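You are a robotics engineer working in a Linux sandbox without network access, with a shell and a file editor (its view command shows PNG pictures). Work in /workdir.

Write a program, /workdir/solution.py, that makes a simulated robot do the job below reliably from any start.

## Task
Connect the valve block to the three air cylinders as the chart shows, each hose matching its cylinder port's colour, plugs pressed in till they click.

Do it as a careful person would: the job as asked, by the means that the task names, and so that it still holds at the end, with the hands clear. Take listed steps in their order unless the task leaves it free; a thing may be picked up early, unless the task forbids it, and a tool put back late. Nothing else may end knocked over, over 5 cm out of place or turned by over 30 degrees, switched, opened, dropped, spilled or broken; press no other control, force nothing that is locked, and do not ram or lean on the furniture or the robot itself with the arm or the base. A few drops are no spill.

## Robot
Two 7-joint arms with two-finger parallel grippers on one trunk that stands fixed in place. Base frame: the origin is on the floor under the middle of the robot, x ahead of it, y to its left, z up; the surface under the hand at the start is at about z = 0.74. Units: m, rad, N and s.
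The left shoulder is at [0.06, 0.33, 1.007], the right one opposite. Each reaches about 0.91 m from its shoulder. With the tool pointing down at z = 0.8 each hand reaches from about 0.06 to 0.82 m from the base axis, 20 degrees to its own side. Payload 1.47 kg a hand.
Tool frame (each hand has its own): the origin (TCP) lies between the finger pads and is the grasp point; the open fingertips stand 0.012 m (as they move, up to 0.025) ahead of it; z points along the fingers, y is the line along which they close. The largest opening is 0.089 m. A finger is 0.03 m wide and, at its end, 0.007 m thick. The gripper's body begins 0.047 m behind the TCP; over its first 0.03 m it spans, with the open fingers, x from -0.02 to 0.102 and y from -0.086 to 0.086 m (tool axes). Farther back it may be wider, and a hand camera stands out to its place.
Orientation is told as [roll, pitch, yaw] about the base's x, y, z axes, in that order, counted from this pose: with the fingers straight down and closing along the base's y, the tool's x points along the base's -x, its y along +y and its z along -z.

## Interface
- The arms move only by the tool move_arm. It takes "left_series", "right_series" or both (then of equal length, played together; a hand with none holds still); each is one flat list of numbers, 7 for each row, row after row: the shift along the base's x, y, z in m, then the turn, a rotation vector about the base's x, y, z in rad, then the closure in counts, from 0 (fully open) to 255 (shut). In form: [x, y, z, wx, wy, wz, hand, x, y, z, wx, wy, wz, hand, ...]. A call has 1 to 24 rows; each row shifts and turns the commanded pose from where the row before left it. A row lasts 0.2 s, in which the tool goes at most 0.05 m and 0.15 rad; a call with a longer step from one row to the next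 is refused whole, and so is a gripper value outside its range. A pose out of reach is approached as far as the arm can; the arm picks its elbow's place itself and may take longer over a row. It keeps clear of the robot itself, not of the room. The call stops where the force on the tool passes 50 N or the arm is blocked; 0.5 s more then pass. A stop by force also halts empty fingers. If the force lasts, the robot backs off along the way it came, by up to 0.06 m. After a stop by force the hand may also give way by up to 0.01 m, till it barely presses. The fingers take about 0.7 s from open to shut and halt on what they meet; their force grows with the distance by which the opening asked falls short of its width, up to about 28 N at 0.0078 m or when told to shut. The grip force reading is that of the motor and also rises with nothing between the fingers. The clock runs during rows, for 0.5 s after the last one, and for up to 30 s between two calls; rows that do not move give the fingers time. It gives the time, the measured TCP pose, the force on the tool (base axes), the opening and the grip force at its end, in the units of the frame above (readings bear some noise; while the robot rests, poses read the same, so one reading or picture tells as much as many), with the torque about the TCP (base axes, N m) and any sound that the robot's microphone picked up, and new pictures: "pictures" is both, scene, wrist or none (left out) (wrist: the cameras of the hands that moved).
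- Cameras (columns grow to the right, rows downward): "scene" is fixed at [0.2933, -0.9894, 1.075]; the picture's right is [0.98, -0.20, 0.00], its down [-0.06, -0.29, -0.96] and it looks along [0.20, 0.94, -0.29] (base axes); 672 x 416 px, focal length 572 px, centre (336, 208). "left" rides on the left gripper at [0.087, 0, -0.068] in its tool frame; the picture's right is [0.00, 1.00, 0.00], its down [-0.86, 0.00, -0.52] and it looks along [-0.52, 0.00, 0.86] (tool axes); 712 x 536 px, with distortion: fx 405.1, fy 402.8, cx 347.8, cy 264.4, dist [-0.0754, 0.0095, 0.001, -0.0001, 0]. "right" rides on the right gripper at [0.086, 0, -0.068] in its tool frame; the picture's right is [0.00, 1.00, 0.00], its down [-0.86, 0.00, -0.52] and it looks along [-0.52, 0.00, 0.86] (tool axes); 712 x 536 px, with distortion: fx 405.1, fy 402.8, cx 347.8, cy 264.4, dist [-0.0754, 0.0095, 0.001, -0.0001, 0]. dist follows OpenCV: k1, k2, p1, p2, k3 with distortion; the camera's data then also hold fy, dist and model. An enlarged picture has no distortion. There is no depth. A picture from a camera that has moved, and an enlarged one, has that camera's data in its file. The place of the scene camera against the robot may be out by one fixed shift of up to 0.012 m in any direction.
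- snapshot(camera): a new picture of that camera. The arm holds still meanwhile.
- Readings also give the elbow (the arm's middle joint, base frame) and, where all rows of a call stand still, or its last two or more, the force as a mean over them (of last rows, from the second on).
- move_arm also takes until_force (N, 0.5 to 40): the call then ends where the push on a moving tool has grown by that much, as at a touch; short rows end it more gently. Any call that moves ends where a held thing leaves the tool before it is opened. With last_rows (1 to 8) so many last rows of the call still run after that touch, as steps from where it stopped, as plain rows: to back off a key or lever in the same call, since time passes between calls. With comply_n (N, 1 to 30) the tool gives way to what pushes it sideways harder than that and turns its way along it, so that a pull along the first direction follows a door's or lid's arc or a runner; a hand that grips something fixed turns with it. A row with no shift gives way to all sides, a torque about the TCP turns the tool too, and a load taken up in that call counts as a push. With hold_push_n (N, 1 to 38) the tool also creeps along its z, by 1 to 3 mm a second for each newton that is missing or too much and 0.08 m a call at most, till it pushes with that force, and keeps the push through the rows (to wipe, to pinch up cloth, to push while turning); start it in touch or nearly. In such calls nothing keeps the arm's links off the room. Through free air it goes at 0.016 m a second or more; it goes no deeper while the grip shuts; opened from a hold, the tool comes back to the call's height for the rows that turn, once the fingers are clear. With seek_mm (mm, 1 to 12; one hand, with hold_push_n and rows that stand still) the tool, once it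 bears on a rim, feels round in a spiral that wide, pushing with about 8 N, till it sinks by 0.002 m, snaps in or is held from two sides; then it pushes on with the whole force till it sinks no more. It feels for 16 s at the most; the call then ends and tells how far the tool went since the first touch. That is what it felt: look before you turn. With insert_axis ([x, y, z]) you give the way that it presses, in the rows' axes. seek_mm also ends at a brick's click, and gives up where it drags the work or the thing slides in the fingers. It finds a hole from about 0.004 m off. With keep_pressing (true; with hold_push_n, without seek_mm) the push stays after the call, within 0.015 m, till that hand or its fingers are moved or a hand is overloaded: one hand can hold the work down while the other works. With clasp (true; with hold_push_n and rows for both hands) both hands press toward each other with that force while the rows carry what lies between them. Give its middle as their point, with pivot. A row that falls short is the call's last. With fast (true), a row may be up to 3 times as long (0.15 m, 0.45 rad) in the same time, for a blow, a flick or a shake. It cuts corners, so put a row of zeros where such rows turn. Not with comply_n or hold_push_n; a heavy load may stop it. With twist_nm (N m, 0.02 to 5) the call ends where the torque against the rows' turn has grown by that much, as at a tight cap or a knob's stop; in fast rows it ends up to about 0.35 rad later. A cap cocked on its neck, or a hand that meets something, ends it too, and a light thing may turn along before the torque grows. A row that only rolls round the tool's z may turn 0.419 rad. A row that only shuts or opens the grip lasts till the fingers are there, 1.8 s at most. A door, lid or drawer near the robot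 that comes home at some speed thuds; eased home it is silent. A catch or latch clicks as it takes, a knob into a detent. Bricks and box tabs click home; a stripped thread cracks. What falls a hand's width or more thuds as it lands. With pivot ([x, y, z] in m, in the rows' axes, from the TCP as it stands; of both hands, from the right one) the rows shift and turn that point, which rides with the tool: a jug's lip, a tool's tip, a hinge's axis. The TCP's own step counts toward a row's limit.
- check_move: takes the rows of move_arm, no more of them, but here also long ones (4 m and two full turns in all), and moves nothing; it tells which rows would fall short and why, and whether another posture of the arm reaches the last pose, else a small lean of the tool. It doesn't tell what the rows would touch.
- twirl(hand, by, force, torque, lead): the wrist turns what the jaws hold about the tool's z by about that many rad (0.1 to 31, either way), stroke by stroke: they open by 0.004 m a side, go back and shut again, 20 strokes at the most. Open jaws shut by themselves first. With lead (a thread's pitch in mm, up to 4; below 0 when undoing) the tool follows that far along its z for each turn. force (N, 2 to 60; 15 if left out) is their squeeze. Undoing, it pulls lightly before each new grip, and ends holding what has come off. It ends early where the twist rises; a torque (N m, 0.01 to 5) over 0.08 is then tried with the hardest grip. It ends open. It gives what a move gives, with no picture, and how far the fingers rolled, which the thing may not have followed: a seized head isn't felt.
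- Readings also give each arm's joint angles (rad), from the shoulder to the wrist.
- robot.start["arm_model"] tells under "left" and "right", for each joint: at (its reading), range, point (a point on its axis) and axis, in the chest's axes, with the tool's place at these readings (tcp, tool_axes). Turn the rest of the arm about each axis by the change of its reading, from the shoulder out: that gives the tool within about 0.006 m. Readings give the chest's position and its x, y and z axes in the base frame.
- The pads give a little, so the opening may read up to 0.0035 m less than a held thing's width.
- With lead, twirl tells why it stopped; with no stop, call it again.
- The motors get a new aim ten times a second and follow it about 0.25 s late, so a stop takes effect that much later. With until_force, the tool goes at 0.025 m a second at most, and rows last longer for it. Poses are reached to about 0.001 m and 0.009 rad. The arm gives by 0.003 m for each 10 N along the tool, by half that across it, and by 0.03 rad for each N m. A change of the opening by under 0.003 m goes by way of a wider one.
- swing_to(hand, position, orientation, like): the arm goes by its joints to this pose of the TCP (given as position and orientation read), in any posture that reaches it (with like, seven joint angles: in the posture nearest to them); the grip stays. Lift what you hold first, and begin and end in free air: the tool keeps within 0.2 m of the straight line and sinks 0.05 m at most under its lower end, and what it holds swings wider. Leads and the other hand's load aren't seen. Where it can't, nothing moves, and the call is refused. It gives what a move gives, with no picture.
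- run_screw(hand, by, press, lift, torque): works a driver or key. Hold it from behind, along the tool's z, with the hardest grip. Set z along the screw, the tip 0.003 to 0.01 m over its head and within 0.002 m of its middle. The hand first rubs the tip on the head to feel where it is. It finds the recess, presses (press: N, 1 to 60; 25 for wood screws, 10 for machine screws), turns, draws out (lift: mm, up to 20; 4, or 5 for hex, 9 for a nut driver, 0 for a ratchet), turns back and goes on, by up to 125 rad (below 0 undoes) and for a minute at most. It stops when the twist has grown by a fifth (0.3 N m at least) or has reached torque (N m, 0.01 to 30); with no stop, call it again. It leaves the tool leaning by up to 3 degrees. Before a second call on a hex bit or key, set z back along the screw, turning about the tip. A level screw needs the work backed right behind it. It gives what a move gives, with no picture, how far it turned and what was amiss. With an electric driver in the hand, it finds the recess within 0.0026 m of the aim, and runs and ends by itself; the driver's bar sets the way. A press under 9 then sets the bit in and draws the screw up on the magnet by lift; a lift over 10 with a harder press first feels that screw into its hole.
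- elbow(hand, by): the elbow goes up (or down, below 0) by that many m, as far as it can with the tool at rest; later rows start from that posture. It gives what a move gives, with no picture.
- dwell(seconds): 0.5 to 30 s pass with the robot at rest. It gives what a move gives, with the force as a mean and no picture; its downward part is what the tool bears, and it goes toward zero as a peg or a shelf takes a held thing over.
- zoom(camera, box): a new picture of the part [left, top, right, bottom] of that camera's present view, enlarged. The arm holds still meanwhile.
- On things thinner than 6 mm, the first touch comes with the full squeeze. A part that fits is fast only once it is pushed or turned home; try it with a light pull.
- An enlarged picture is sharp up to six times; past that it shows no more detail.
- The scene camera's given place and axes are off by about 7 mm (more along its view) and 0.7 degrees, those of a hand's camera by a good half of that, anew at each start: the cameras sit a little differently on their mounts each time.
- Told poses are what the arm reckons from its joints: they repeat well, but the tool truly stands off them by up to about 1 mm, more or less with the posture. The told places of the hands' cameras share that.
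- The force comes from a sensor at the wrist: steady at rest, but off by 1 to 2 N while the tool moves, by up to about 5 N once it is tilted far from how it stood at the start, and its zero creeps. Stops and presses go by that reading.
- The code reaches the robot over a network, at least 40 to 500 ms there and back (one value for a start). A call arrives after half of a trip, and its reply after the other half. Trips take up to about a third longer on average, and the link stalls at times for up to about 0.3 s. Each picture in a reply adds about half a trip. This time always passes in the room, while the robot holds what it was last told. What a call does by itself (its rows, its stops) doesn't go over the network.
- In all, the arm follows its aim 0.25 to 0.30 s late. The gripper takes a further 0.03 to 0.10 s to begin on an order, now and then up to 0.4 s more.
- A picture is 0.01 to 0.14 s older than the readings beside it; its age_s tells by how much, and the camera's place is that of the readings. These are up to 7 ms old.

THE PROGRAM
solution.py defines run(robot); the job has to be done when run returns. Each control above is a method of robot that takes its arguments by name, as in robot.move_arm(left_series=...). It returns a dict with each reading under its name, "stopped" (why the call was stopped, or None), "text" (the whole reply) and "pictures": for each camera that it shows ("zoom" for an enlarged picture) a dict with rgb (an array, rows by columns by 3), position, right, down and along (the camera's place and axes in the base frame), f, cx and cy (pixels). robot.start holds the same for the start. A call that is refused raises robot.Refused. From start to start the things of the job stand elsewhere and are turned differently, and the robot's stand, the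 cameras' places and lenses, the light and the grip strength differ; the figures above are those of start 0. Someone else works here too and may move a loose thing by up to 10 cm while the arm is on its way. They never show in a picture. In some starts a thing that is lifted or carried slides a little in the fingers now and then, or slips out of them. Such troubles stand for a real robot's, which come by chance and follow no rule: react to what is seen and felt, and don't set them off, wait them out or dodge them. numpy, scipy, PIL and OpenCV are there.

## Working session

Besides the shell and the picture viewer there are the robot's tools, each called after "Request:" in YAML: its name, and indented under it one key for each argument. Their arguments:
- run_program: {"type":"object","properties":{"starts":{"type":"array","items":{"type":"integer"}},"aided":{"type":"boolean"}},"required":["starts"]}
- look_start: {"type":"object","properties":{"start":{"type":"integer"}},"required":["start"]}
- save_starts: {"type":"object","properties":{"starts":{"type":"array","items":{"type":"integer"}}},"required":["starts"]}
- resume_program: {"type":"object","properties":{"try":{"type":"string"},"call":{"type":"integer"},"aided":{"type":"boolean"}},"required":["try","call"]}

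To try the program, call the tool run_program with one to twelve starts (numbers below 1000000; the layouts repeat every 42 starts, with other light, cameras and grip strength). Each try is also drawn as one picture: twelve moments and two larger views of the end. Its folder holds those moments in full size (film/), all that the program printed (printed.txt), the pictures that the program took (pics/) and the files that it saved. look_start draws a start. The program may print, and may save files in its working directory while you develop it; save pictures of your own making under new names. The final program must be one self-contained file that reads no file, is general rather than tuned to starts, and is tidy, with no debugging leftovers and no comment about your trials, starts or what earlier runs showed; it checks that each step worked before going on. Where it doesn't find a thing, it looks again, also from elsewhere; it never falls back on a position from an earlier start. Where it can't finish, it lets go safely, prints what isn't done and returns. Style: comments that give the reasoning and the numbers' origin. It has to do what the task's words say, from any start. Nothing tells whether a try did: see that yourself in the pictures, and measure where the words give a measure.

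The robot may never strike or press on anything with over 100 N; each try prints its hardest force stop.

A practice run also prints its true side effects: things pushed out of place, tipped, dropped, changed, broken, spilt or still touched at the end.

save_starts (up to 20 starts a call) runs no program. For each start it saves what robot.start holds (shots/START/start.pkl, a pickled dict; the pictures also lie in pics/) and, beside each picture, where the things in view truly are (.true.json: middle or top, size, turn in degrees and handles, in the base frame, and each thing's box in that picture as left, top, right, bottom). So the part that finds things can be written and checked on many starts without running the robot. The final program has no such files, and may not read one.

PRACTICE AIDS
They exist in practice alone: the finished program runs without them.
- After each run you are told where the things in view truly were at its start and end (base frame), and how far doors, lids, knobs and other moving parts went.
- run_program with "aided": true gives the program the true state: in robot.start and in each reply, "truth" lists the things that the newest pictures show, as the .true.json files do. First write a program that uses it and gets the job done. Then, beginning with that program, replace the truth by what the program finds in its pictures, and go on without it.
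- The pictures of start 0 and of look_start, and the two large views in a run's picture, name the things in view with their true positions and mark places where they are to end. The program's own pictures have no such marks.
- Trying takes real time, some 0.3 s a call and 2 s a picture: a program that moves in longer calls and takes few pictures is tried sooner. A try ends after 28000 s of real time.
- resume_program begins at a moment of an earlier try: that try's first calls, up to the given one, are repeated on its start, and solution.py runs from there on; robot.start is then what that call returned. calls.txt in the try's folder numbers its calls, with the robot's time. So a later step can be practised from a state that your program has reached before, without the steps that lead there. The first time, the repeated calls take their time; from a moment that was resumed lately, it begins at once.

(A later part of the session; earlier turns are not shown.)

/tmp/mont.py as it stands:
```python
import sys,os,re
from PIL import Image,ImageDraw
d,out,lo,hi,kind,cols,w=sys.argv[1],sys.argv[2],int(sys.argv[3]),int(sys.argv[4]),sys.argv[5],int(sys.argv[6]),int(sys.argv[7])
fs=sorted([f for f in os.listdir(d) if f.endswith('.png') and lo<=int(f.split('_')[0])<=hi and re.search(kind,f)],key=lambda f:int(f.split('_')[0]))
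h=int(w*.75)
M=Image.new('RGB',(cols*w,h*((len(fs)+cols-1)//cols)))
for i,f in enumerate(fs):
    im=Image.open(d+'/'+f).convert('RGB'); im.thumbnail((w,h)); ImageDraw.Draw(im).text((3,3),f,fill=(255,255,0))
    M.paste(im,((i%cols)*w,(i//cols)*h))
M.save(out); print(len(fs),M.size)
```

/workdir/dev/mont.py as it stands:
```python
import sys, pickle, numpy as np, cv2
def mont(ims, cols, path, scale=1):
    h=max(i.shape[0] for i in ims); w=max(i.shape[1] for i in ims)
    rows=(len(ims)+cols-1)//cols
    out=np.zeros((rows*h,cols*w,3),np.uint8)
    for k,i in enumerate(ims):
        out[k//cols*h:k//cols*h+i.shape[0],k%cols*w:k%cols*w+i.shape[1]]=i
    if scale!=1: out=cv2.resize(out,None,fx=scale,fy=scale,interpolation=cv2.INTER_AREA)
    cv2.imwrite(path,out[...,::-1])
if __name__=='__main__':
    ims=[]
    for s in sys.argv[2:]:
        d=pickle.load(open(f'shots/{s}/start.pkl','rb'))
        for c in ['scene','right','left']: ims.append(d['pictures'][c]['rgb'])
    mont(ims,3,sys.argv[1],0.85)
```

Request:
run_program:
  starts: [85,64,48,52,53,73]
  aided: false

```text
start 85: the program crashed; ended at 916 s after 436 calls; force stops 0; side effects: none; picture: runs/040_start85/film.png
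truly, at the start (base frame, m): blue air hose middle [0.768, 0.353, 0.743]; blue hose plug middle [0.645, 0.318, 0.747], turned -63.0 degrees; blue hose plug middle [0.666, 0.276, 0.747], turned -63.0 degrees; red air hose middle [0.724, -0.061, 0.743]; red hose plug middle [0.612, -0.125, 0.747], turned -50.0 degrees; red hose plug middle [0.643, -0.161, 0.747], turned -50.0 degrees; blue air hose middle [0.611, 0.32, 0.743]; blue hose plug middle [0.483, 0.331, 0.747], turned -84.0 degrees; blue hose plug middle [0.487, 0.284, 0.747], turned -84.0 degrees; blue air hose middle [0.653, 0.548, 0.743]; blue hose plug middle [0.528, 0.518, 0.747], turned -66.0 degrees; blue hose plug middle [0.547, 0.475, 0.747], turned -66.0 degrees; red air hose middle [0.59, -0.164, 0.743]; red hose plug middle [0.478, -0.121, 0.747], turned -58.0 degrees; red hose plug middle [0.502, -0.161, 0.747], turned -58.0 degrees; red air hose middle [0.615, -0.406, 0.743]
truly, at the end (base frame, m): blue air hose middle [0.617, 0.049, 0.81]; blue hose plug middle [0.528, 0.116, 0.787], turned -77.0 degrees; blue hose plug middle [0.62, 0.0, 0.791], turned -72.0 degrees; red air hose middle [0.618, 0.239, 0.814]; red hose plug middle [0.528, 0.158, 0.787], turned -51.0 degrees; red hose plug middle [0.7, 0.19, 0.787], turned -16.0 degrees; blue air hose middle [0.611, 0.32, 0.743]; blue hose plug middle [0.483, 0.331, 0.747], turned -84.0 degrees; blue hose plug middle [0.487, 0.284, 0.747], turned -84.0 degrees; blue air hose middle [0.653, 0.548, 0.743]; blue hose plug middle [0.528, 0.518, 0.747], turned -66.0 degrees; blue hose plug middle [0.547, 0.475, 0.747], turned -66.0 degrees; red air hose middle [0.589, -0.165, 0.743]; red hose plug middle [0.478, -0.121, 0.747], turned -59.0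 degrees; red hose plug middle [0.502, -0.161, 0.747], turned -58.0 degrees; red air hose middle [0.615, -0.406, 0.743]
Traceback (most recent call last):
  File "solution.py", line 2455, in run
    _rn(robot); raise RuntimeError('practice variant: cut off on purpose')
                ^^^^^^^^^^^^^^^^^^^^^^^^^^^^^^^^^^^^^^^^^^^^^^^^^^^^^^^^^^
RuntimeError: practice variant: cut off on purpose

start 64: the program crashed; ended at 963 s after 435 calls; force stops 0; side effects: none; picture: runs/040_start64/film.png
truly, at the start (base frame, m): blue air hose middle [0.752, 0.363, 0.764]; blue hose plug middle [0.629, 0.349, 0.747], turned -70.0 degrees; blue hose plug middle [0.646, 0.304, 0.747], turned -70.0 degrees; red air hose middle [0.56, -0.087, 0.743]; red hose plug middle [0.432, -0.074, 0.747], turned -85.0 degrees; red hose plug middle [0.436, -0.121, 0.747], turned -85.0 degrees; blue air hose middle [0.613, 0.297, 0.743]; blue hose plug middle [0.486, 0.317, 0.747], turned -88.0 degrees; blue hose plug middle [0.488, 0.27, 0.747], turned -88.0 degrees; blue air hose middle [0.628, 0.487, 0.743]; blue hose plug middle [0.507, 0.53, 0.747], turned -99.0 degrees; blue hose plug middle [0.5, 0.483, 0.747], turned -99.0 degrees; red air hose middle [0.73, -0.225, 0.743]; red hose plug middle [0.61, -0.178, 0.747], turned -101.0 degrees; red hose plug middle [0.601, -0.224, 0.747], turned -101.0 degrees; red air hose middle [0.604, -0.337, 0.743]
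truly, at the end (base frame, m): blue air hose middle [0.594, 0.037, 0.8]; blue hose plug middle [0.528, 0.116, 0.787], turned -86.0 degrees; blue hose plug middle [0.62, 0.0, 0.787], turned -2.0 degrees; red air hose middle [0.625, 0.236, 0.825]; red hose plug middle [0.528, 0.158, 0.787], turned -70.0 degrees; red hose plug middle [0.7, 0.19, 0.787], turned -16.0 degrees; blue air hose middle [0.613, 0.3, 0.743]; blue hose plug middle [0.486, 0.317, 0.747], turned -88.0 degrees; blue hose plug middle [0.488, 0.27, 0.747], turned -88.0 degrees; blue air hose middle [0.628, 0.487, 0.743]; blue hose plug middle [0.5, 0.483, 0.747], turned -99.0 degrees; red air hose middle [0.61, -0.083, 0.78]; red hose plug middle [0.528, -0.01, 0.787], turned -82.0 degrees; red hose plug middle [0.585, -0.256, 0.747], turned -9.0 degrees; red air hose middle [0.604, -0.337, 0.743]; red hose plug middle [0.476, -0.322, 0.747], turned -86.0 degrees
Traceback (most recent call last):
  File "solution.py", line 2455, in run
    _rn(robot); raise RuntimeError('practice variant: cut off on purpose')
                ^^^^^^^^^^^^^^^^^^^^^^^^^^^^^^^^^^^^^^^^^^^^^^^^^^^^^^^^^^
RuntimeError: practice variant: cut off on purpose

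start 48: the program crashed; ended at 938 s after 460 calls; force stops 0; side effects: none; picture: runs/040_start48/film.png
truly, at the start (base frame, m): blue air hose middle [0.637, 0.275, 0.743]; blue hose plug middle [0.515, 0.314, 0.747], turned -97.0 degrees; blue hose plug middle [0.509, 0.267, 0.747], turned -97.0 degrees; red air hose middle [0.536, -0.175, 0.743]; red hose plug middle [0.428, -0.144, 0.747], turned -118.0 degrees; red hose plug middle [0.406, -0.185, 0.747], turned -118.0 degrees; blue air hose middle [0.497, 0.329, 0.744]; blue hose plug middle [0.419, 0.318, 0.747], turned -125.0 degrees; blue hose plug middle [0.392, 0.28, 0.747], turned -125.0 degrees; blue air hose middle [0.726, 0.475, 0.743]; blue hose plug middle [0.611, 0.531, 0.747], turned -106.0 degrees; blue hose plug middle [0.598, 0.486, 0.747], turned -106.0 degrees; red air hose middle [0.667, -0.194, 0.743]; red hose plug middle [0.539, -0.21, 0.747], turned -73.0 degrees; red hose plug middle [0.553, -0.254, 0.747], turned -73.0 degrees; red air hose middle [0.562, -0.291, 0.743]
truly, at the end (base frame, m): blue air hose middle [0.637, 0.275, 0.743]; blue hose plug middle [0.515, 0.312, 0.747], turned -96.0 degrees; blue hose plug middle [0.509, 0.267, 0.747], turned -97.0 degrees; red air hose middle [0.556, 0.239, 0.834]; red hose plug middle [0.478, 0.158, 0.787], turned -66.0 degrees; red hose plug middle [0.65, 0.19, 0.787], turned -19.0 degrees; blue air hose middle [0.576, 0.088, 0.829]; blue hose plug middle [0.57, 0.0, 0.787], turned -106.0 degrees; blue hose plug middle [0.478, 0.116, 0.787], turned -82.0 degrees; blue air hose middle [0.726, 0.475, 0.743]; blue hose plug middle [0.611, 0.531, 0.747], turned -106.0 degrees; blue hose plug middle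 [0.599, 0.489, 0.747], turned -108.0 degrees; red air hose middle [0.554, -0.04, 0.808]; red hose plug middle [0.478, -0.01, 0.787], turned -76.0 degrees; red hose plug middle [0.611, -0.196, 0.748], turned 175.0 degrees; red air hose middle [0.562, -0.291, 0.743]
Traceback (most recent call last):
  File "solution.py", line 2455, in run
    _rn(robot); raise RuntimeError('practice variant: cut off on purpose')
                ^^^^^^^^^^^^^^^^^^^^^^^^^^^^^^^^^^^^^^^^^^^^^^^^^^^^^^^^^^
RuntimeError: practice variant: cut off on purpose

start 52: the program crashed; ended at 947 s after 466 calls; force stops 0; side effects: none; picture: runs/040_start52/film.png
truly, at the start (base frame, m): blue air hose middle [0.589, 0.275, 0.743]; blue hose plug middle [0.466, 0.311, 0.747], turned -96.0 degrees; blue hose plug middle [0.462, 0.264, 0.747], turned -96.0 degrees; red air hose middle [0.67, -0.119, 0.743]; red hose plug middle [0.541, -0.134, 0.747], turned -70.0 degrees; red hose plug middle [0.557, -0.178, 0.747], turned -70.0 degrees; blue air hose middle [0.686, 0.355, 0.743]; blue hose plug middle [0.558, 0.357, 0.747], turned -81.0 degrees; blue hose plug middle [0.566, 0.311, 0.747], turned -81.0 degrees; blue air hose middle [0.668, 0.428, 0.743]; blue hose plug middle [0.546, 0.467, 0.747], turned -97.0 degrees; blue hose plug middle [0.54, 0.421, 0.747], turned -97.0 degrees; red air hose middle [0.589, -0.266, 0.743]; red hose plug middle [0.476, -0.207, 0.747], turned -107.0 degrees; red hose plug middle [0.462, -0.251, 0.747], turned -107.0 degrees; red air hose middle [0.739, -0.265, 0.744]
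truly, at the end (base frame, m): blue air hose middle [0.62, 0.024, 0.813]; blue hose plug middle [0.62, -0.05, 0.787], turned 141.0 degrees; blue hose plug middle [0.528, 0.066, 0.787], turned -83.0 degrees; red air hose middle [0.64, 0.067, 0.81]; red hose plug middle [0.7, 0.14, 0.787], turned -158.0 degrees; red hose plug middle [0.528, 0.108, 0.787], turned -72.0 degrees; blue air hose middle [0.677, 0.36, 0.743]; blue hose plug middle [0.556, 0.391, 0.747], turned -93.0 degrees; blue hose plug middle [0.552, 0.375, 0.747], turned -111.0 degrees; blue air hose middle [0.668, 0.429, 0.743]; blue hose plug middle [0.546, 0.467, 0.747], turned -97.0 degrees; blue hose plug middle [0.54, 0.421, 0.747], turned -96.0 degrees; red air hose middle [0.59, -0.267, 0.743]; red hose plug middle [0.478, -0.207, 0.747], turned -107.0 degrees; red hose plug middle [0.462, -0.252, 0.747], turned -107.0 degrees; red air hose middle [0.64, -0.116, 0.796]
Traceback (most recent call last):
  File "solution.py", line 2455, in run
    _rn(robot); raise RuntimeError('practice variant: cut off on purpose')
                ^^^^^^^^^^^^^^^^^^^^^^^^^^^^^^^^^^^^^^^^^^^^^^^^^^^^^^^^^^
RuntimeError: practice variant: cut off on purpose

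start 53: the program crashed; ended at 949 s after 455 calls; force stops 0; side effects: none; picture: runs/040_start53/film.png
truly, at the start (base frame, m): blue air hose middle [0.747, 0.061, 0.743]; blue hose plug middle [0.641, 0.132, 0.747], turned -113.0 degrees; blue hose plug middle [0.622, 0.089, 0.747], turned -113.0 degrees; red air hose middle [0.547, -0.263, 0.744]; red hose plug middle [0.426, -0.222, 0.747], turned -78.0 degrees; red hose plug middle [0.444, -0.262, 0.747], turned -81.0 degrees; blue air hose middle [0.611, 0.183, 0.743]; blue hose plug middle [0.483, 0.198, 0.747], turned -86.0 degrees; blue hose plug middle [0.487, 0.151, 0.747], turned -86.0 degrees; blue air hose middle [0.588, 0.259, 0.743]; blue hose plug middle [0.472, 0.312, 0.747], turned -104.0 degrees; blue hose plug middle [0.46, 0.266, 0.747], turned -104.0 degrees; red air hose middle [0.688, -0.445, 0.743]; red hose plug middle [0.575, -0.383, 0.747], turned -108.0 degrees; red hose plug middle [0.561, -0.428, 0.747], turned -108.0 degrees; red air hose middle [0.741, -0.526, 0.743]
truly, at the end (base frame, m): blue air hose middle [0.747, 0.061, 0.743]; blue hose plug middle [0.641, 0.132, 0.747], turned -113.0 degrees; blue hose plug middle [0.622, 0.089, 0.747], turned -113.0 degrees; red air hose middle [0.63, -0.068, 0.814]; red hose plug middle [0.528, -0.042, 0.787], turned -71.0 degrees; red hose plug middle [0.7, -0.01, 0.787], turned 57.0 degrees; blue air hose middle [0.624, -0.112, 0.83]; blue hose plug middle [0.62, -0.2, 0.787], turned 176.0 degrees; blue hose plug middle [0.528, -0.084, 0.787], turned -88.0 degrees; blue air hose middle [0.587, 0.255, 0.743]; blue hose plug middle [0.46, 0.266, 0.747], turned -105.0 degrees; red air hose middle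 [0.607, -0.281, 0.778]; red hose plug middle [0.528, -0.21, 0.787], turned -80.0 degrees; red hose plug middle [0.565, -0.45, 0.747], turned -16.0 degrees; red air hose middle [0.741, -0.526, 0.743]; red hose plug middle [0.616, -0.498, 0.747], turned -92.0 degrees
Traceback (most recent call last):
  File "solution.py", line 2455, in run
    _rn(robot); raise RuntimeError('practice variant: cut off on purpose')
                ^^^^^^^^^^^^^^^^^^^^^^^^^^^^^^^^^^^^^^^^^^^^^^^^^^^^^^^^^^
RuntimeError: practice variant: cut off on purpose

start 73: the program crashed; ended at 941 s after 427 calls; force stops 0; side effects: none; picture: runs/040_start73/film.png
truly, at the start (base frame, m): blue air hose middle [0.548, 0.078, 0.743]; blue hose plug middle [0.44, 0.108, 0.747], turned -119.0 degrees; blue hose plug middle [0.418, 0.067, 0.747], turned -119.0 degrees; red air hose middle [0.591, -0.385, 0.744]; red hose plug middle [0.493, -0.298, 0.747], turned -123.0 degrees; red hose plug middle [0.47, -0.348, 0.747], turned -118.0 degrees; blue air hose middle [0.711, 0.111, 0.743]; blue hose plug middle [0.596, 0.157, 0.747], turned -101.0 degrees; blue hose plug middle [0.587, 0.112, 0.747], turned -101.0 degrees; blue air hose middle [0.544, 0.212, 0.743]; blue hose plug middle [0.435, 0.279, 0.747], turned -111.0 degrees; blue hose plug middle [0.418, 0.235, 0.747], turned -111.0 degrees; red air hose middle [0.531, -0.386, 0.745]; red hose plug middle [0.402, -0.395, 0.747], turned -75.0 degrees; red hose plug middle [0.415, -0.439, 0.747], turned -73.0 degrees; red air hose middle [0.635, -0.614, 0.743]
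truly, at the end (base frame, m): blue air hose middle [0.547, 0.083, 0.743]; blue hose plug middle [0.44, 0.108, 0.747], turned -117.0 degrees; blue hose plug middle [0.418, 0.067, 0.747], turned -118.0 degrees; red air hose middle [0.578, -0.05, 0.867]; red hose plug middle [0.478, -0.042, 0.787], turned -70.0 degrees; red hose plug middle [0.65, -0.01, 0.787], turned -17.0 degrees; blue air hose middle [0.535, -0.024, 0.847]; blue hose plug middle [0.478, -0.084, 0.787], turned -77.0 degrees; blue hose plug middle [0.497, 0.092, 0.753], turned -88.0 degrees; blue air hose middle [0.544, 0.212, 0.743]; blue hose plug middle [0.436, 0.278, 0.747], turned -112.0 degrees; blue hose plug middle [0.417, 0.235, 0.747], turned -111.0 degrees; red air hose middle [0.594, -0.418, 0.743]; red hose plug middle [0.469, -0.385, 0.747], turned -94.0 degrees; red hose plug middle [0.467, -0.435, 0.747], turned -90.0 degrees; red air hose middle [0.635, -0.614, 0.743]
Traceback (most recent call last):
  File "solution.py", line 2455, in run
    _rn(robot); raise RuntimeError('practice variant: cut off on purpose')
                ^^^^^^^^^^^^^^^^^^^^^^^^^^^^^^^^^^^^^^^^^^^^^^^^^^^^^^^^^^
RuntimeError: practice variant: cut off on purpose
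```

```bash
cd /workdir; cp solution.py dev/variant_040.py; cp dev/final_v039.py solution.py; for d in runs/040_*; do echo "== $d"; grep -v "felt\|hose m=\|watch misfit\|refit\|rises\|measured\|held\|shut w\|free end" $d/log.txt | cut -c1-150 | sed -n '6,70p'; done | cut -c1-130 | head -330
```

```text
== runs/040_start48
  44   64.6    look red
  56   81.6    look blue
  69  106.4    connect (6, ('valve', 1))
  69  106.4     take_plug ('right', '< [ 0.434 -0.148  0.747] [-0.88  0.48 -0.  ] 0.52>', 'angle 56', array([0.2, 0.4, 0. , 2. , 0
  85  172.6     press_in (('valve', 1), 20, array([ 1.1,  0.6,  0.2,  2.1,  1.3, -0.9, -0.6]))
  96  185.4        INJECTED ('valve', 1) depth 8.0 [-0.5 -0.4  8.7]
  97  185.4      let_go 
 101  193.6    TROUBLE practice: plug left half in
 101  193.6    look red
 114  210.9       CHECK ('valve', 1) [3.5  1.06]
 114  210.9       UNLATCHED ('valve', 1)
 114  210.9    pull_out ('valve', 1)
 114  210.9     seize (('valve', 1),)
 134  289.8     press_in (('valve', 1), 20, array([ 1.2,  0.6,  0.2,  2.1,  1.3, -0.8, -0.6]))
 139  296.6      sweep 
 152  313.0        PRESS right True depth 14.3 off along 1.0 across 0.5 Fend [3.1 3.5 3. ] | 3/2 6/2 8/3 10/6 10/8 12/10 15/9S 16/
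 153  313.0      let_go 
 158  321.9    look red
 175  349.0    connect (1, ('red', 0))
 175  349.0     take_plug ('right', '< [ 0.549 -0.104  0.752] [-0.47 -0.83 -0.31] 0.51>', 'angle 56', array([ 0.5,  0.6, -0. ,  1.
 189  398.8     press_in (('red', 0), 40, array([ 0.8,  0.5, -0.1,  2.2,  0. , -0.5,  0.1]))
 204  418.7        INJECTED ('red', 0) depth 8.3 [ 0.2 -0.3  8.7]
 205  418.7      let_go 
 209  429.0    TROUBLE practice: plug left half in
 209  429.0    look red
 228  462.2       CHECK ('red', 0) [2.5  1.06]
 228  462.2       UNLATCHED ('red', 0)
 228  462.2    pull_out ('red', 0)
 228  462.2     seize (('red', 0),)
 239  501.2     press_in (('red', 0), 40, array([ 0.8,  0.6, -0. ,  2.2,  0.1, -0.7, -0. ]))
 246  513.6      sweep 
 261  532.8        PRESS right True depth 13.7 off along 0.3 across 0.0 Fend [3.9 3.4 6.8] | 3/1 4/4 5/2 10/4 10/5 11/7 12/10 13/1
 262  532.8      let_go 
 267  543.5    look blue
 288  580.5    connect (6, ('valve', 2))
 288  580.5     take_plug ('left', '< [0.398 0.275 0.749] [-0.77  0.63 -0.14] 0.72>', 'angle 68', array([ 0.2,  0. , -0. ,  2.5, -
 308  659.3     press_in (('valve', 2), 10, array([ 1. ,  0. ,  0.1,  2.7, -1.8,  1.1,  2.7]))
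 322  674.4        PRESS left True depth 17.6 off along 0.8 across 0.7 Fend [ 6.5 -4.  -4.9] | 3/3 3/7 7/3 10/5 11/9 14/10 16/10S 
 323  674.4      let_go 
 328  682.6    look blue
 341  697.8    connect (1, ('blue', 2))
 341  697.8     shift ('blue', '< [0.508 0.336 0.748] [ 0.72  0.68 -0.12] 0.87>', 0.012)
 349  719.6      lay_down ('left', array([-0.024,  0.   ,  0.017]))
 353  728.5        laid [0.4394 0.366  0.8204]
 354  728.5    look blue
 366  743.2    connect (1, ('blue', 2))
 366  743.2     take_plug ('left', '< [0.437 0.353 0.748] [ 0.3   0.95 -0.09] 0.87>', 'angle 56', array([ 0.2, -0. ,  0. ,  2.6, -
 383  798.9     press_in (('blue', 2), -40, array([ 0.5,  0.2, -0.2,  2.8, -0.4, -0.8,  0.1]))
 399  818.9        PRESS left True depth 16.8 off along -2.5 across 0.1 Fend [ 6.5 -3.4  2. ] | 4/0 4/4 8/3 10/3 11/7 12/9 15/8 17
 400  818.9      let_go 
 405  829.0    look red
 422  850.8    connect (4, ('valve', 5))
 422  850.8     take_plug ('right', '< [ 0.546 -0.209  0.747] [-0.96 -0.28  0.  ] 0.49>', 'angle 56', array([ 0.3,  0.8, -0. ,  1.
 441  914.3     press_in (('valve', 5), 10, array([ 1. ,  0.4,  0.2,  2.6,  1.2, -1. , -0.3]))
 454  929.6        PRESS right True depth 13.4 off along -0.2 across -0.1 Fend [ 3.5  3.7 -0.8] | 3/1 5/3 8/3 9/7 11/10 14/9 16/11
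 455  929.6      let_go 
 460  937.5   ENOUGH real 1612 s
== runs/040_start52
  40   62.8    look red
  52   80.3    look blue
  65  106.8    connect (6, ('valve', 1))
  65  106.8     take_plug ('right', '< [ 0.564 -0.174  0.747] [-0.94 -0.34 -0.  ] 0.76>', 'angle 56', array([ 0.3,  1. , -0. ,  1.
  81  171.7     press_in (('valve', 1), 20, array([ 1.3,  0.5, -0.2,  2.3,  1. , -0.7, -0.3]))
  92  185.2        INJECTED ('valve', 1) depth 8.2 [-0.4 -0.9  6.5]
  93  185.2      let_go 
  97  193.4    TROUBLE practice: plug left half in
  97  193.4    look red
 110  210.7       CHECK ('valve', 1) [1.5  1.03]
 110  210.7       UNLATCHED ('valve', 1)
 110  210.7    pull_out ('valve', 1)
 110  210.7     seize (('valve', 1),)
 130  289.2     press_in (('valve', 1), 10, array([ 1.2,  0.8,  0.1,  2. ,  1.2, -1.1, -0.4]))
 135  296.3      sweep 
 148  313.2        PRESS right True depth 13.5 off along -0.6 across -0.1 Fend [4.8 4.2 2.6] | 4/0 5/3 9/3 10/5 11/9 13/11 17/10S 
 149  313.2      let_go 
 154  321.5    look red
 169  346.7    connect (1, ('red', 0))
 169  346.7     take_plug ('right', '< [ 0.654 -0.171  0.749] [ 0.14 -0.97 -0.19] 0.74>', 'angle 56', array([ 0.4,  0.7, -0. ,  1.
 183  398.8     press_in (('red', 0), 40, array([ 0.4,  0.5,  0.2,  2.1, -0.1, -0.5, -0.1]))
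 198  418.7        INJECTED ('red', 0) depth 8.4 [-1.8 -1.5  7.7]
 199  418.7      let_go 
 203  429.1    TROUBLE practice: plug left half in
 203  429.1    look red
 224  463.1       CHECK ('red', 0) [3.   1.09]
 224  463.1       UNLATCHED ('red', 0)
 224  463.1    pull_out ('red', 0)
 224  463.1     seize (('red', 0),)
 241  523.6     press_in (('red', 0), 40, array([ 0.6,  0.5, -0. ,  2.1, -0.3, -0.5,  0.2]))
 247  540.0      sweep 
 261  557.8        PRESS right True depth 13.3 off along -0.8 across -0.2 Fend [6.6 4.8 5. ] | 4/1 5/4 7/4 10/4 11/7 11/8 13/10 13
 262  557.8      let_go 
 267  568.3    look blue
 283  592.9    connect (6, ('valve', 2))
 283  592.9     take_plug ('left', '< [0.468 0.264 0.747] [-1.    0.09 -0.  ] 0.75>', 'angle 56', array([0.1, 0.5, 0. , 1.7, 0. , 
 302  675.0     press_in (('valve', 2), 10, array([ 0.9,  0.1, -0. ,  2.5, -1.6,  0.8,  2.4]))
 316  691.2        PRESS left True depth 14.4 off along -1.6 across 0.7 Fend [ 5.5 -4.1 -1.4] | 4/0 4/6 7/4 10/5 11/8 12/11 15/10S
 317  691.2      let_go 
 322  699.2    look blue
 335  718.1    connect (1, ('blue', 2))
 335  718.1     take_plug ('left', '< [0.64  0.347 0.752] [ 0.54  0.78 -0.33] 0.92>', 'angle 56', array([ 0. ,  0.4,  0. ,  1.9, -
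 351  775.4     press_in (('blue', 2), -40, array([ 0.5,  0.3, -0.1,  2.6, -0.4, -0.7,  0.1]))
 361  790.3        PRESS left False depth 1.1 off along -1.2 across -1.2 Fend [ 0.3 -0.5  3.2] | 4/2 4/6 4/9 4/3
 370  797.2        PRESS left False depth 1.4 off along -2.6 across 2.0 Fend [ 1.3 -1.  -0.3] | 4/1 4/5 5/8 6/-0
 379  804.2        PRESS left False depth 0.8 off along -0.6 across -2.4 Fend [ 1.  -0.8  2.8] | 4/1 4/4 5/7 4/3
 388  811.4        PRESS left False depth 0.7 off along 1.9 across -0.2 Fend [ 0.7 -0.9  2.8] | 4/1 4/4 4/8 4/3
 404  824.3        PRESS left True depth 14.9 off along -0.4 across 0.7 Fend [ 4.7 -3.2  3.7] | 4/0 6/3 8/3 11/4 12/6 13/9 14/11 1
 405  824.3      let_go 
 410  834.5    look red
 426  857.0    connect (4, ('valve', 5))
 426  857.0     take_plug ('right', '< [ 0.627 -0.218  0.747] [-0.98  0.2  -0.  ] 0.69>', 'angle 62', array([0.1, 1.1, 0. , 0.8, 0
 444  919.4     press_in (('valve', 5), 10, array([ 0.8,  0.4,  0.2,  2.7,  0.8, -1.1, -0.1]))
 460  938.9        PRESS right True depth 14.5 off along -0.1 across -0.4 Fend [5.1 3.5 0. ] | 4/0 7/2 10/3 11/5 12/8 13/11 18/9S 
 461  938.9      let_go 
 466  946.8   ENOUGH real 1602 s
== runs/040_start53
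  42   63.8    look red
  54   82.5    look blue
  67  109.0    connect (6, ('valve', 1))
  67  109.0     take_plug ('right', '< [ 0.434 -0.22   0.747] [-0.98 -0.22 -0.  ] 0.62>', 'angle 62', array([0.3, 0.4, 0. , 2. , 0
  89  186.0     press_in (('valve', 1), 10, array([ 1. ,  0.5,  0. ,  2.6,  0.9, -1. , -0.1]))
 103  202.5        INJECTED ('valve', 1) depth 9.2 [-1.4 -0.7  9.7]
 104  202.5      let_go 
 108  210.5    TROUBLE practice: plug left half in
 108  210.5    look red
 121  233.7       CHECK ('valve', 1) [1.5  1.09]
 121  233.7       UNLATCHED ('valve', 1)
 121  233.7    pull_out ('valve', 1)
 121  233.7     seize (('valve', 1),)
 142  317.6     press_in (('valve', 1), 10, array([ 1. ,  0.3,  0. ,  2.6,  1. , -0.9, -0.2]))
 149  327.6      sweep 
 162  344.3        PRESS right True depth 14.2 off along 0.5 across -0.4 Fend [ 4.   2.5 -0.1] | 5/0 6/2 10/3 12/6 13/8 14/10 18/9
 163  344.3      let_go 
 168  352.6    look red
 185  381.2    connect (1, ('red', 0))
 185  381.2     take_plug ('right', '< [ 0.656 -0.283  0.747] [ 0.64 -0.77 -0.  ] 0.65>', 'angle 62', array([ 0.3,  0.5, -0.1,  1.
 201  441.2     press_in (('red', 0), 40, array([-0.1,  0.5,  0.3,  2.4, -0.6, -0.8,  0. ]))
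 215  461.2        INJECTED ('red', 0) depth 8.2 [-0.2 -0.5  7.5]
 216  461.2      let_go 
 220  471.4    TROUBLE practice: plug left half in
 220  471.4    look red
 239  502.9       CHECK ('red', 0) [2.5  1.19]
 239  502.9       UNLATCHED ('red', 0)
 239  502.9    pull_out ('red', 0)
 239  502.9     seize (('red', 0),)
 253  557.6     POSTURE [ 0.19  0.19  0.18  2.27 -0.04 -0.2  -0.36] [ 0.25  0.19  0.04  2.25 -0.43 -0.2  -0.01]
 256  564.2     press_in (('red', 0), 40, array([ 0.1,  0.5,  0. ,  2.4, -0.7, -0.8,  0.2]))
 261  575.9      sweep 
 274  593.5        PRESS right True depth 13.8 off along -0.6 across -0.4 Fend [6.3 3.7 2.2] | 5/2 8/3 11/4 12/5 13/9 13/10 14/12 
 275  593.5      let_go 
 280  604.7    look blue
 299  634.8    connect (6, ('valve', 2))
 299  634.8     take_plug ('left', '< [0.494 0.153 0.747] [-1.   -0.08 -0.  ] 0.79>', 'angle 56', array([0.3, 0.7, 0. , 1.5, 0.2, 
 315  699.4     press_in (('valve', 2), 10, array([ 1. ,  0.4,  0.1,  2. , -1.4,  1. ,  2.3]))
 332  717.4        PRESS left True depth 15.4 off along -1.0 across 0.1 Fend [ 5.2 -5.1  1.6] | 4/-0 7/1 8/3 12/4 12/6 13/10 16/8 
 333  717.4      let_go 
 338  725.5    look blue
 351  740.1    connect (1, ('blue', 2))
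 351  740.1     take_plug ('left', '< [0.629 0.19  0.747] [ 0.39  0.92 -0.  ] 0.73>', 'angle 56', array([ 0.5,  0.6, -0.1,  1.7, -
 373  802.2     press_in (('blue', 2), -40, array([ 0.9,  0.5, -0.1,  2.2,  0.1, -0.5,  0. ]))
 390  823.3        PRESS left True depth 13.4 off along 0.1 across -0.1 Fend [ 4.4 -3.5  5.3] | 3/1 5/2 8/3 10/5 10/7 11/9 12/11 1
 391  823.3      let_go 
 396  834.1    look red
 415  860.5    connect (4, ('valve', 5))
 415  860.5     take_plug ('right', '< [ 0.584 -0.385  0.747] [-0.94  0.34 -0.  ] 0.83>', 'angle 56', array([-0.2,  1. ,  0. ,  1.
 429  911.7     REFUSED swing_to was refused: it found no way there; nothing moved right [ 1.43 -0.29 -1.44  2.78  0.26 -0.39 -0.5
 434  924.8     press_in (('valve', 5), 10, array([ 0.4,  0.2,  0. ,  3. ,  0.2, -1. ,  0. ]))
 449  944.2        PRESS right True depth 13.1 off along -1.8 across 0.1 Fend [ 5.2  1.3 -1.8] | 4/2 6/3 9/4 10/6 11/9 14/9 16/10S
 450  944.2      let_go 
 454  949.1   ENOUGH real 1625 s
== runs/040_start64
  42   71.5    look red
  54   91.2    look blue
  67  119.1    connect (6, ('valve', 1))
  67  119.1     take_plug ('right', '< [ 0.44  -0.073  0.747] [-1.   -0.07 -0.  ] 0.79>', 'angle 56', array([0.5, 0.6, 0. , 1.6, 0
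  84  191.9     press_in (('valve', 1), 20, array([ 1.3,  0.6, -0.1,  2. ,  1.3, -0.7, -0.6]))
  97  209.1        INJECTED ('valve', 1) depth 8.4 [-1.1 -0.9  7.1]
  98  209.1      let_go 
 102  218.2    TROUBLE practice: plug left half in
 102  218.2    look red
 115  236.0       CHECK ('valve', 1) [3.5  1.09]
 115  236.0       UNLATCHED ('valve', 1)
 115  236.0    pull_out ('valve', 1)
 115  236.0     seize (('valve', 1),)
 129  295.2     REFUSED swing_to was refused: it found no way there; nothing moved right [ 1.4   0.14 -1.1   2.07  2.75 -0.08 -2.6
 129  295.2     REFUSED swing_to was refused: it found no way there; nothing moved right [ 1.4   0.14 -1.1   2.07  2.75 -0.08 -2.6
 131  299.1     REFUSED swing_to was refused: it found no way there; nothing moved right [ 0.8   0.09 -0.48  2.24  1.75 -0.21 -1.7
 138  324.5     press_in (('valve', 1), 20, array([ 1.3,  0.6, -0. ,  2. ,  1.3, -0.7, -0.6]))
 143  332.1      sweep 
 156  351.1        PRESS right True depth 13.2 off along -0.0 across 1.0 Fend [3.8 4.4 3.7] | 4/0 6/2 8/3 10/5 11/7 12/10 15/9S 16
 157  351.1      let_go 
 162  360.4    look red
 177  384.6    connect (1, ('red', 0))
 177  384.6     take_plug ('right', '< [ 0.598 -0.095  0.754] [-0.28 -0.87 -0.41] 0.69>', 'angle 56', array([ 0.5,  0.6,  0. ,  1.
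 190  438.6     press_in (('red', 0), 40, array([ 0.6,  0.6,  0. ,  2. , -0.1, -0.5,  0. ]))
 205  462.2        INJECTED ('red', 0) depth 8.0 [-1.1 -0.9  9.7]
 206  462.2      let_go 
 210  474.6    TROUBLE practice: plug left half in
 210  474.6    look red
 229  510.6       CHECK ('red', 0) [2.   0.93]
 229  510.6       UNLATCHED ('red', 0)
 229  510.6    pull_out ('red', 0)
 229  510.6     seize (('red', 0),)
 242  555.5     press_in (('red', 0), 40, array([ 0.7,  0.6,  0. ,  2. , -0. , -0.6,  0. ]))
 247  568.4      sweep 
 254  581.6        PRESS right False depth -0.1 off along 0.4 across -0.8 Fend [1.4 1.5 3.9] | 2/3 2/5 2/7 2/4
 271  598.2        PRESS right True depth 13.5 off along 0.8 across 2.0 Fend [4.3 3.6 7.1] | 4/0 5/2 7/4 10/4 11/6 11/8 12/10 13/1
 272  598.2      let_go 
 277  610.1    look blue
 292  638.8    connect (6, ('valve', 2))
 292  638.8     take_plug ('left', '< [0.636 0.351 0.747] [-0.94 -0.35 -0.  ] 0.81>', 'angle 62', array([-0.1,  1.1,  0. ,  0.8,  
 310  705.6     press_in (('valve', 2), 10, array([ 0.6,  0. ,  0.3,  2.6, -1.8,  0.9,  2.6]))
 324  724.5        PRESS left True depth 14.8 off along -2.2 across 0.7 Fend [ 6.4 -3.6 -2.7] | 3/0 4/4 7/3 10/5 11/8 12/11 16/9S 
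 325  724.5      let_go 
 330  733.2    look blue
 343  753.3    connect (1, ('blue', 2))
 343  753.3     take_plug ('left', '< [0.642 0.292 0.753] [-0.11  0.93 -0.36] 0.88>', 'angle 56', array([ 0.1,  0.6,  0. ,  1.7, -
 357  811.7     press_in (('blue', 2), -40, array([ 0.4,  0.3, -0.1,  2.6, -0.6, -0.8,  0.2]))
 371  832.9        PRESS left True depth 13.9 off along -0.6 across 0.5 Fend [ 5.7 -2.7  2. ] | 3/0 5/2 8/3 9/5 10/8 11/9 12/12 15
 372  832.9      let_go 
 377  844.5    look red
 394  871.4    connect (4, ('valve', 5))
 394  871.4     take_plug ('right', '< [ 0.618 -0.18   0.747] [-0.97  0.24  0.  ] 0.65>', 'angle 62', array([0.2, 1. , 0. , 0.9, 0
 410  933.2     press_in (('valve', 5), 10, array([ 1.1,  0.5, -0. ,  2.5,  1. , -1. , -0.1]))
 426  954.3        PRESS right True depth 13.8 off along -0.9 across 1.2 Fend [ 5.3  3.9 -0.1] | 3/1 6/2 9/3 10/6 12/9 13/12 17/9S
 427  954.3      let_go 
 432  963.0   ENOUGH real 1585 s
== runs/040_start73
  42   68.3    look red
  54   87.5    look blue
  67  114.4    connect (6, ('valve', 1))
  67  114.4     take_plug ('right', '< [ 0.499 -0.302  0.747] [-0.84  0.54 -0.  ] 0.54>', 'angle 56', array([-0.1,  0.5,  0. ,  1.
  86  185.9     press_in (('valve', 1), 10, array([ 1.2,  0.3, -0. ,  2.7,  1.1, -0.9, -0.1]))
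  97  200.4        INJECTED ('valve', 1) depth 8.3 [-0.6 -0.2  8.9]
  98  200.4      let_go 
 102  209.0    TROUBLE practice: plug left half in
 102  209.0    look red
 115  231.6       CHECK ('valve', 1) [1.5  1.05]
 115  231.6       UNLATCHED ('valve', 1)
 115  231.6    pull_out ('valve', 1)
 115  231.6     seize (('valve', 1),)
 137  316.9     press_in (('valve', 1), 10, array([ 1. ,  0.4,  0.2,  2.7,  1. , -1.1, -0.1]))
 144  328.7      sweep 
 157  347.1        PRESS right True depth 14.1 off along -1.4 across 0.4 Fend [ 5.1  3.8 -2.3] | 3/0 4/5 7/4 10/4 11/8 12/11 16/9S
 158  347.1      let_go 
 163  355.8    look red
 178  382.6    connect (1, ('red', 0))
 178  382.6     take_plug ('right', '< [ 0.584 -0.306  0.755] [ 0.02 -0.9  -0.43] 0.68>', 'angle 56', array([ 0.1,  0.4,  0. ,  2.
 196  450.2     press_in (('red', 0), 40, array([ 0.1,  0.3,  0.1,  2.5, -0.6, -0.7,  0.2]))
 208  469.7        INJECTED ('red', 0) depth 8.1 [-0.5 -0.4  8.9]
 209  469.7      let_go 
 213  481.3    TROUBLE practice: plug left half in
 213  481.3    look red
 230  511.7       CHECK ('red', 0) [3.  1.2]
 230  511.7       UNLATCHED ('red', 0)
 230  511.7    pull_out ('red', 0)
 230  511.7     seize (('red', 0),)
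 240  550.6     press_in (('red', 0), 40, array([ 0.4,  0.4, -0.2,  2.5, -0.6, -0.9,  0.2]))
 245  562.4      sweep 
 259  582.0        PRESS right True depth 13.3 off along 0.4 across 0.6 Fend [5.  2.9 4.5] | 2/3 3/2 8/4 8/5 9/8 10/10 13/9S 15/12
 260  582.0      let_go 
 265  593.1    look blue
 284  628.9    connect (6, ('valve', 2))
 284  628.9     take_plug ('left', '< [0.604 0.155 0.747] [-0.99  0.17 -0.  ] 0.92>', 'angle 62', array([0.3, 1.1, 0. , 0.8, 0. , 
 300  693.8     press_in (('valve', 2), 10, array([ 1.3,  0.4, -0.1,  2.1, -1.4,  1.1,  2.4]))
 310  707.8        PRESS left False depth 1.6 off along -0.6 across 1.4 Fend [ 1.9 -1.6 -0.7] | 4/-0 4/5 4/7 6/-1
 325  721.6        PRESS left True depth 15.3 off along -1.0 across 0.7 Fend [ 3.6 -4.7  0.4] | 4/0 7/2 8/4 11/4 12/8 13/11 16/9S 
 326  721.6      let_go 
 331  730.3    look blue
 346  749.0    connect (1, ('blue', 2))
 346  749.0     take_plug ('left', '< [0.593 0.122 0.768] [-0.24 -0.26 -0.94] 1.06>', 'angle 56', array([ 0.2,  0.3,  0. ,  2.3,  
 356  775.0    TROUBLE the fingers did not close on the barrel
 357  777.4    look blue
 371  798.5    connect (1, ('blue', 2))
 371  798.5     take_plug ('left', '< [0.594 0.091 0.75 ] [-0.38  0.89 -0.24] 0.85>', 'angle 56', array([ 0.6,  0.7, -0.1,  1.5, -
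 396  870.1     press_in (('blue', 2), -40, array([ 1.1,  0.4, -0.2,  2.4,  0.3, -0.6, -0. ]))
 405  892.7     lay_down ('left', array([-0.023,  0.   ,  0.044]))
 419  924.7        NEAR 0.007 [ 1.1  -0.1  -0.34  2.26 -0.22  0.82  0.12] [ 0.56 -0.22 -0.    2.25 -0.07  1.29 -0.24]
 426  940.8       laid [0.4828 0.1429 0.8216]
 427  940.8    TROUBLE the plug has slid too far in the fingers
 427  940.8   ENOUGH real 1606 s
== runs/040_start85
  42   65.5    look red
  54   83.2    look blue
  67  111.0    connect (6, ('valve', 1))
  67  111.0     take_plug ('right', '< [ 0.617 -0.119  0.747] [-0.76 -0.65 -0.  ] 0.62>', 'angle 68', array([ 0.4,  1. , -0. ,  0.
  83  176.4     press_in (('valve', 1), 20, array([ 1.1,  0.8,  0.2,  2. ,  1. , -1. , -0.4]))
  93  189.7        INJECTED ('valve', 1) depth 8.2 [1.1 1.  3.4]
  94  189.7      let_go 
  98  197.6    TROUBLE practice: plug left half in
  98  197.6    look red
 113  218.7       CHECK ('valve', 1) [3.   1.05]
 113  218.7       UNLATCHED ('valve', 1)
 113  218.7    pull_out ('valve', 1)
 113  218.7     seize (('valve', 1),)
 136  308.1     press_in (('valve', 1), 20, array([ 1.2,  0.7,  0. ,  2. ,  1.1, -0.8, -0.4]))
 141  315.4      sweep 
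 155  334.1        PRESS right True depth 14.8 off along 0.1 across -0.7 Fend [2.9 2.7 4.1] | 5/0 6/4 6/6 11/3 12/6 13/9 14/11 19/
 156  334.1      let_go 
 161  343.1    look red
 177  371.8    connect (1, ('red', 0))
 177  371.8     take_plug ('right', '< [ 0.6   -0.094  0.754] [-0.11 -0.92 -0.38] 0.77>', 'angle 56', array([ 0.5,  0.6,  0. ,  1.
 192  428.1     press_in (('red', 0), 40, array([ 0.6,  0.6,  0. ,  2. , -0. , -0.4, -0. ]))
 204  446.6        INJECTED ('red', 0) depth 8.0 [1.7 1.  2.7]
 205  446.6      let_go 
 209  456.7    TROUBLE practice: plug left half in
 209  456.7    look red
 227  482.0       CHECK ('red', 0) [3.   1.17]
 227  482.0       UNLATCHED ('red', 0)
 227  482.0    pull_out ('red', 0)
 227  482.0     seize (('red', 0),)
 238  519.4     press_in (('red', 0), 40, array([ 0.6,  0.6,  0.1,  2. ,  0. , -0.4, -0. ]))
 247  535.7      sweep 
 263  556.0        PRESS right True depth 14.8 off along 0.0 across -0.1 Fend [5.  4.5 7. ] | 5/0 6/3 9/4 12/3 12/5 13/8 14/9 14/1
 264  556.0      let_go 
 269  567.1    look blue
 287  596.8    connect (6, ('valve', 2))
 287  596.8     take_plug ('left', '< [0.651 0.322 0.747] [-0.89 -0.45 -0.  ] 1.34>', 'angle 62', array([-0.1,  1.2,  0. ,  0.6,  
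 304  663.9     press_in (('valve', 2), 10, array([ 0.7,  0. ,  0.1,  2.6, -1.8,  0.9,  2.6]))
 319  682.4        PRESS left True depth 18.5 off along 0.4 across -0.3 Fend [ 7.3 -5.6 -5.1] | 5/0 6/4 9/4 12/3 13/7 14/11 15/14 
 320  682.4      let_go 
 325  690.9    look blue
 340  712.4    connect (1, ('blue', 2))
 340  712.4     take_plug ('left', '< [0.673 0.309 0.766] [-0.11 -0.46 -0.88] 0.95>', 'angle 56', array([-0.4,  0.7,  0. ,  2.1, -
 352  743.1    TROUBLE the fingers did not close on the barrel
 353  745.4    look blue
 367  770.1    connect (1, ('blue', 2))
 367  770.1     take_plug ('left', '< [0.747 0.298 0.747] [ 0.94  0.34 -0.  ] 1.01>', 'angle 56', array([ 0.1,  0.6, -0.1,  1.8, -
 385  842.0     press_in (('blue', 2), -40, array([ 0.5,  0.3, -0.2,  2.6, -0.6, -0.8,  0.2]))
 419  892.9        PRESS left False depth 17.1 off along -2.4 across 0.0 Fend [ 6.4 -4.7  5.5] | 6/-0 7/2 9/5 12/5 13/8 13/10 14/1
```

```bash
cd /workdir; awk '$1>=385' runs/040_start85/log.txt | cut -c1-260; echo; grep -h "CHECK\|UNLATCHED" runs/040_*/log.txt | awk '{print $3}' | sort | uniq -c; grep -c "thud\|pop" runs/040_*/log.txt; grep -h "STOP\|CRASH" runs/040_*/log.txt | cut -c1-170 | head -30; python3 /tmp/mont.py runs/040_start85/pics view/m85d.png 400 600 zoom 4 420
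```

```text
 385  842.0       felt left 46s 1/217/0 1/225/0 1/247/0 1/254/1 2/195/1 1/222/0 2/123/0
 385  842.0     press_in (('blue', 2), -40, array([ 0.5,  0.3, -0.2,  2.6, -0.6, -0.8,  0.2]))
 390  853.7         watch misfit 1.65 sight [-0.08  0.79 -0.61] 0.22
 392  858.3         watch misfit 1.55 sight [-0.01  1.   -0.03] 0.24
 394  861.4         watch misfit 1.51 sight [ 0.29  0.92 -0.27] 0.31
 394  861.4        measured d [-5.  0. -1.] dpitch 0.1 
 396  862.7         watch misfit 1.53 sight [ 0.29  0.92 -0.27] 0.30
 398  865.4         watch misfit 1.46 sight [ 0.06  0.99 -0.12] 0.25
 404  878.5         watch misfit 1.34 sight [ 0.51  0.59 -0.62] 0.26
 404  878.5        measured d [ 1.4  0.  -0.2] dpitch 0.1 
 419  892.9        PRESS left False depth 17.1 off along -2.4 across 0.0 Fend [ 6.4 -4.7  5.5] | 6/-0 7/2 9/5 12/5 13/8 13/10 14/11 15/15 16/18 18/18 19/20 21/22 22/24 22/6
 431  904.4        PRESS left False depth 16.1 off along -10.6 across -2.1 Fend [ 0.7 -2.1  7. ] | 2/4 2/7 3/11 3/14 4/16 5/19 5/23 5/7
 433  905.8      STOP move_arm stopped in row 3 (left hand): the held thing left the tool; the commanded pose is now the measured one [] [-0.5, -0.5, 0.3]
 436  915.6    TROUBLE the plug did not click in
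 436  915.6   ENOUGH real 1594 s

     12 CHECK
     12 UNLATCHED
runs/040_start48/log.txt:0
runs/040_start52/log.txt:0
runs/040_start53/log.txt:0
runs/040_start64/log.txt:0
runs/040_start73/log.txt:0
runs/040_start85/log.txt:0
 433  905.8      STOP move_arm stopped in row 3 (left hand): the held thing left the tool; the commanded pose is now the measured one [] [-0.5, -0.5, 0.3]
10 (1680, 945)
```

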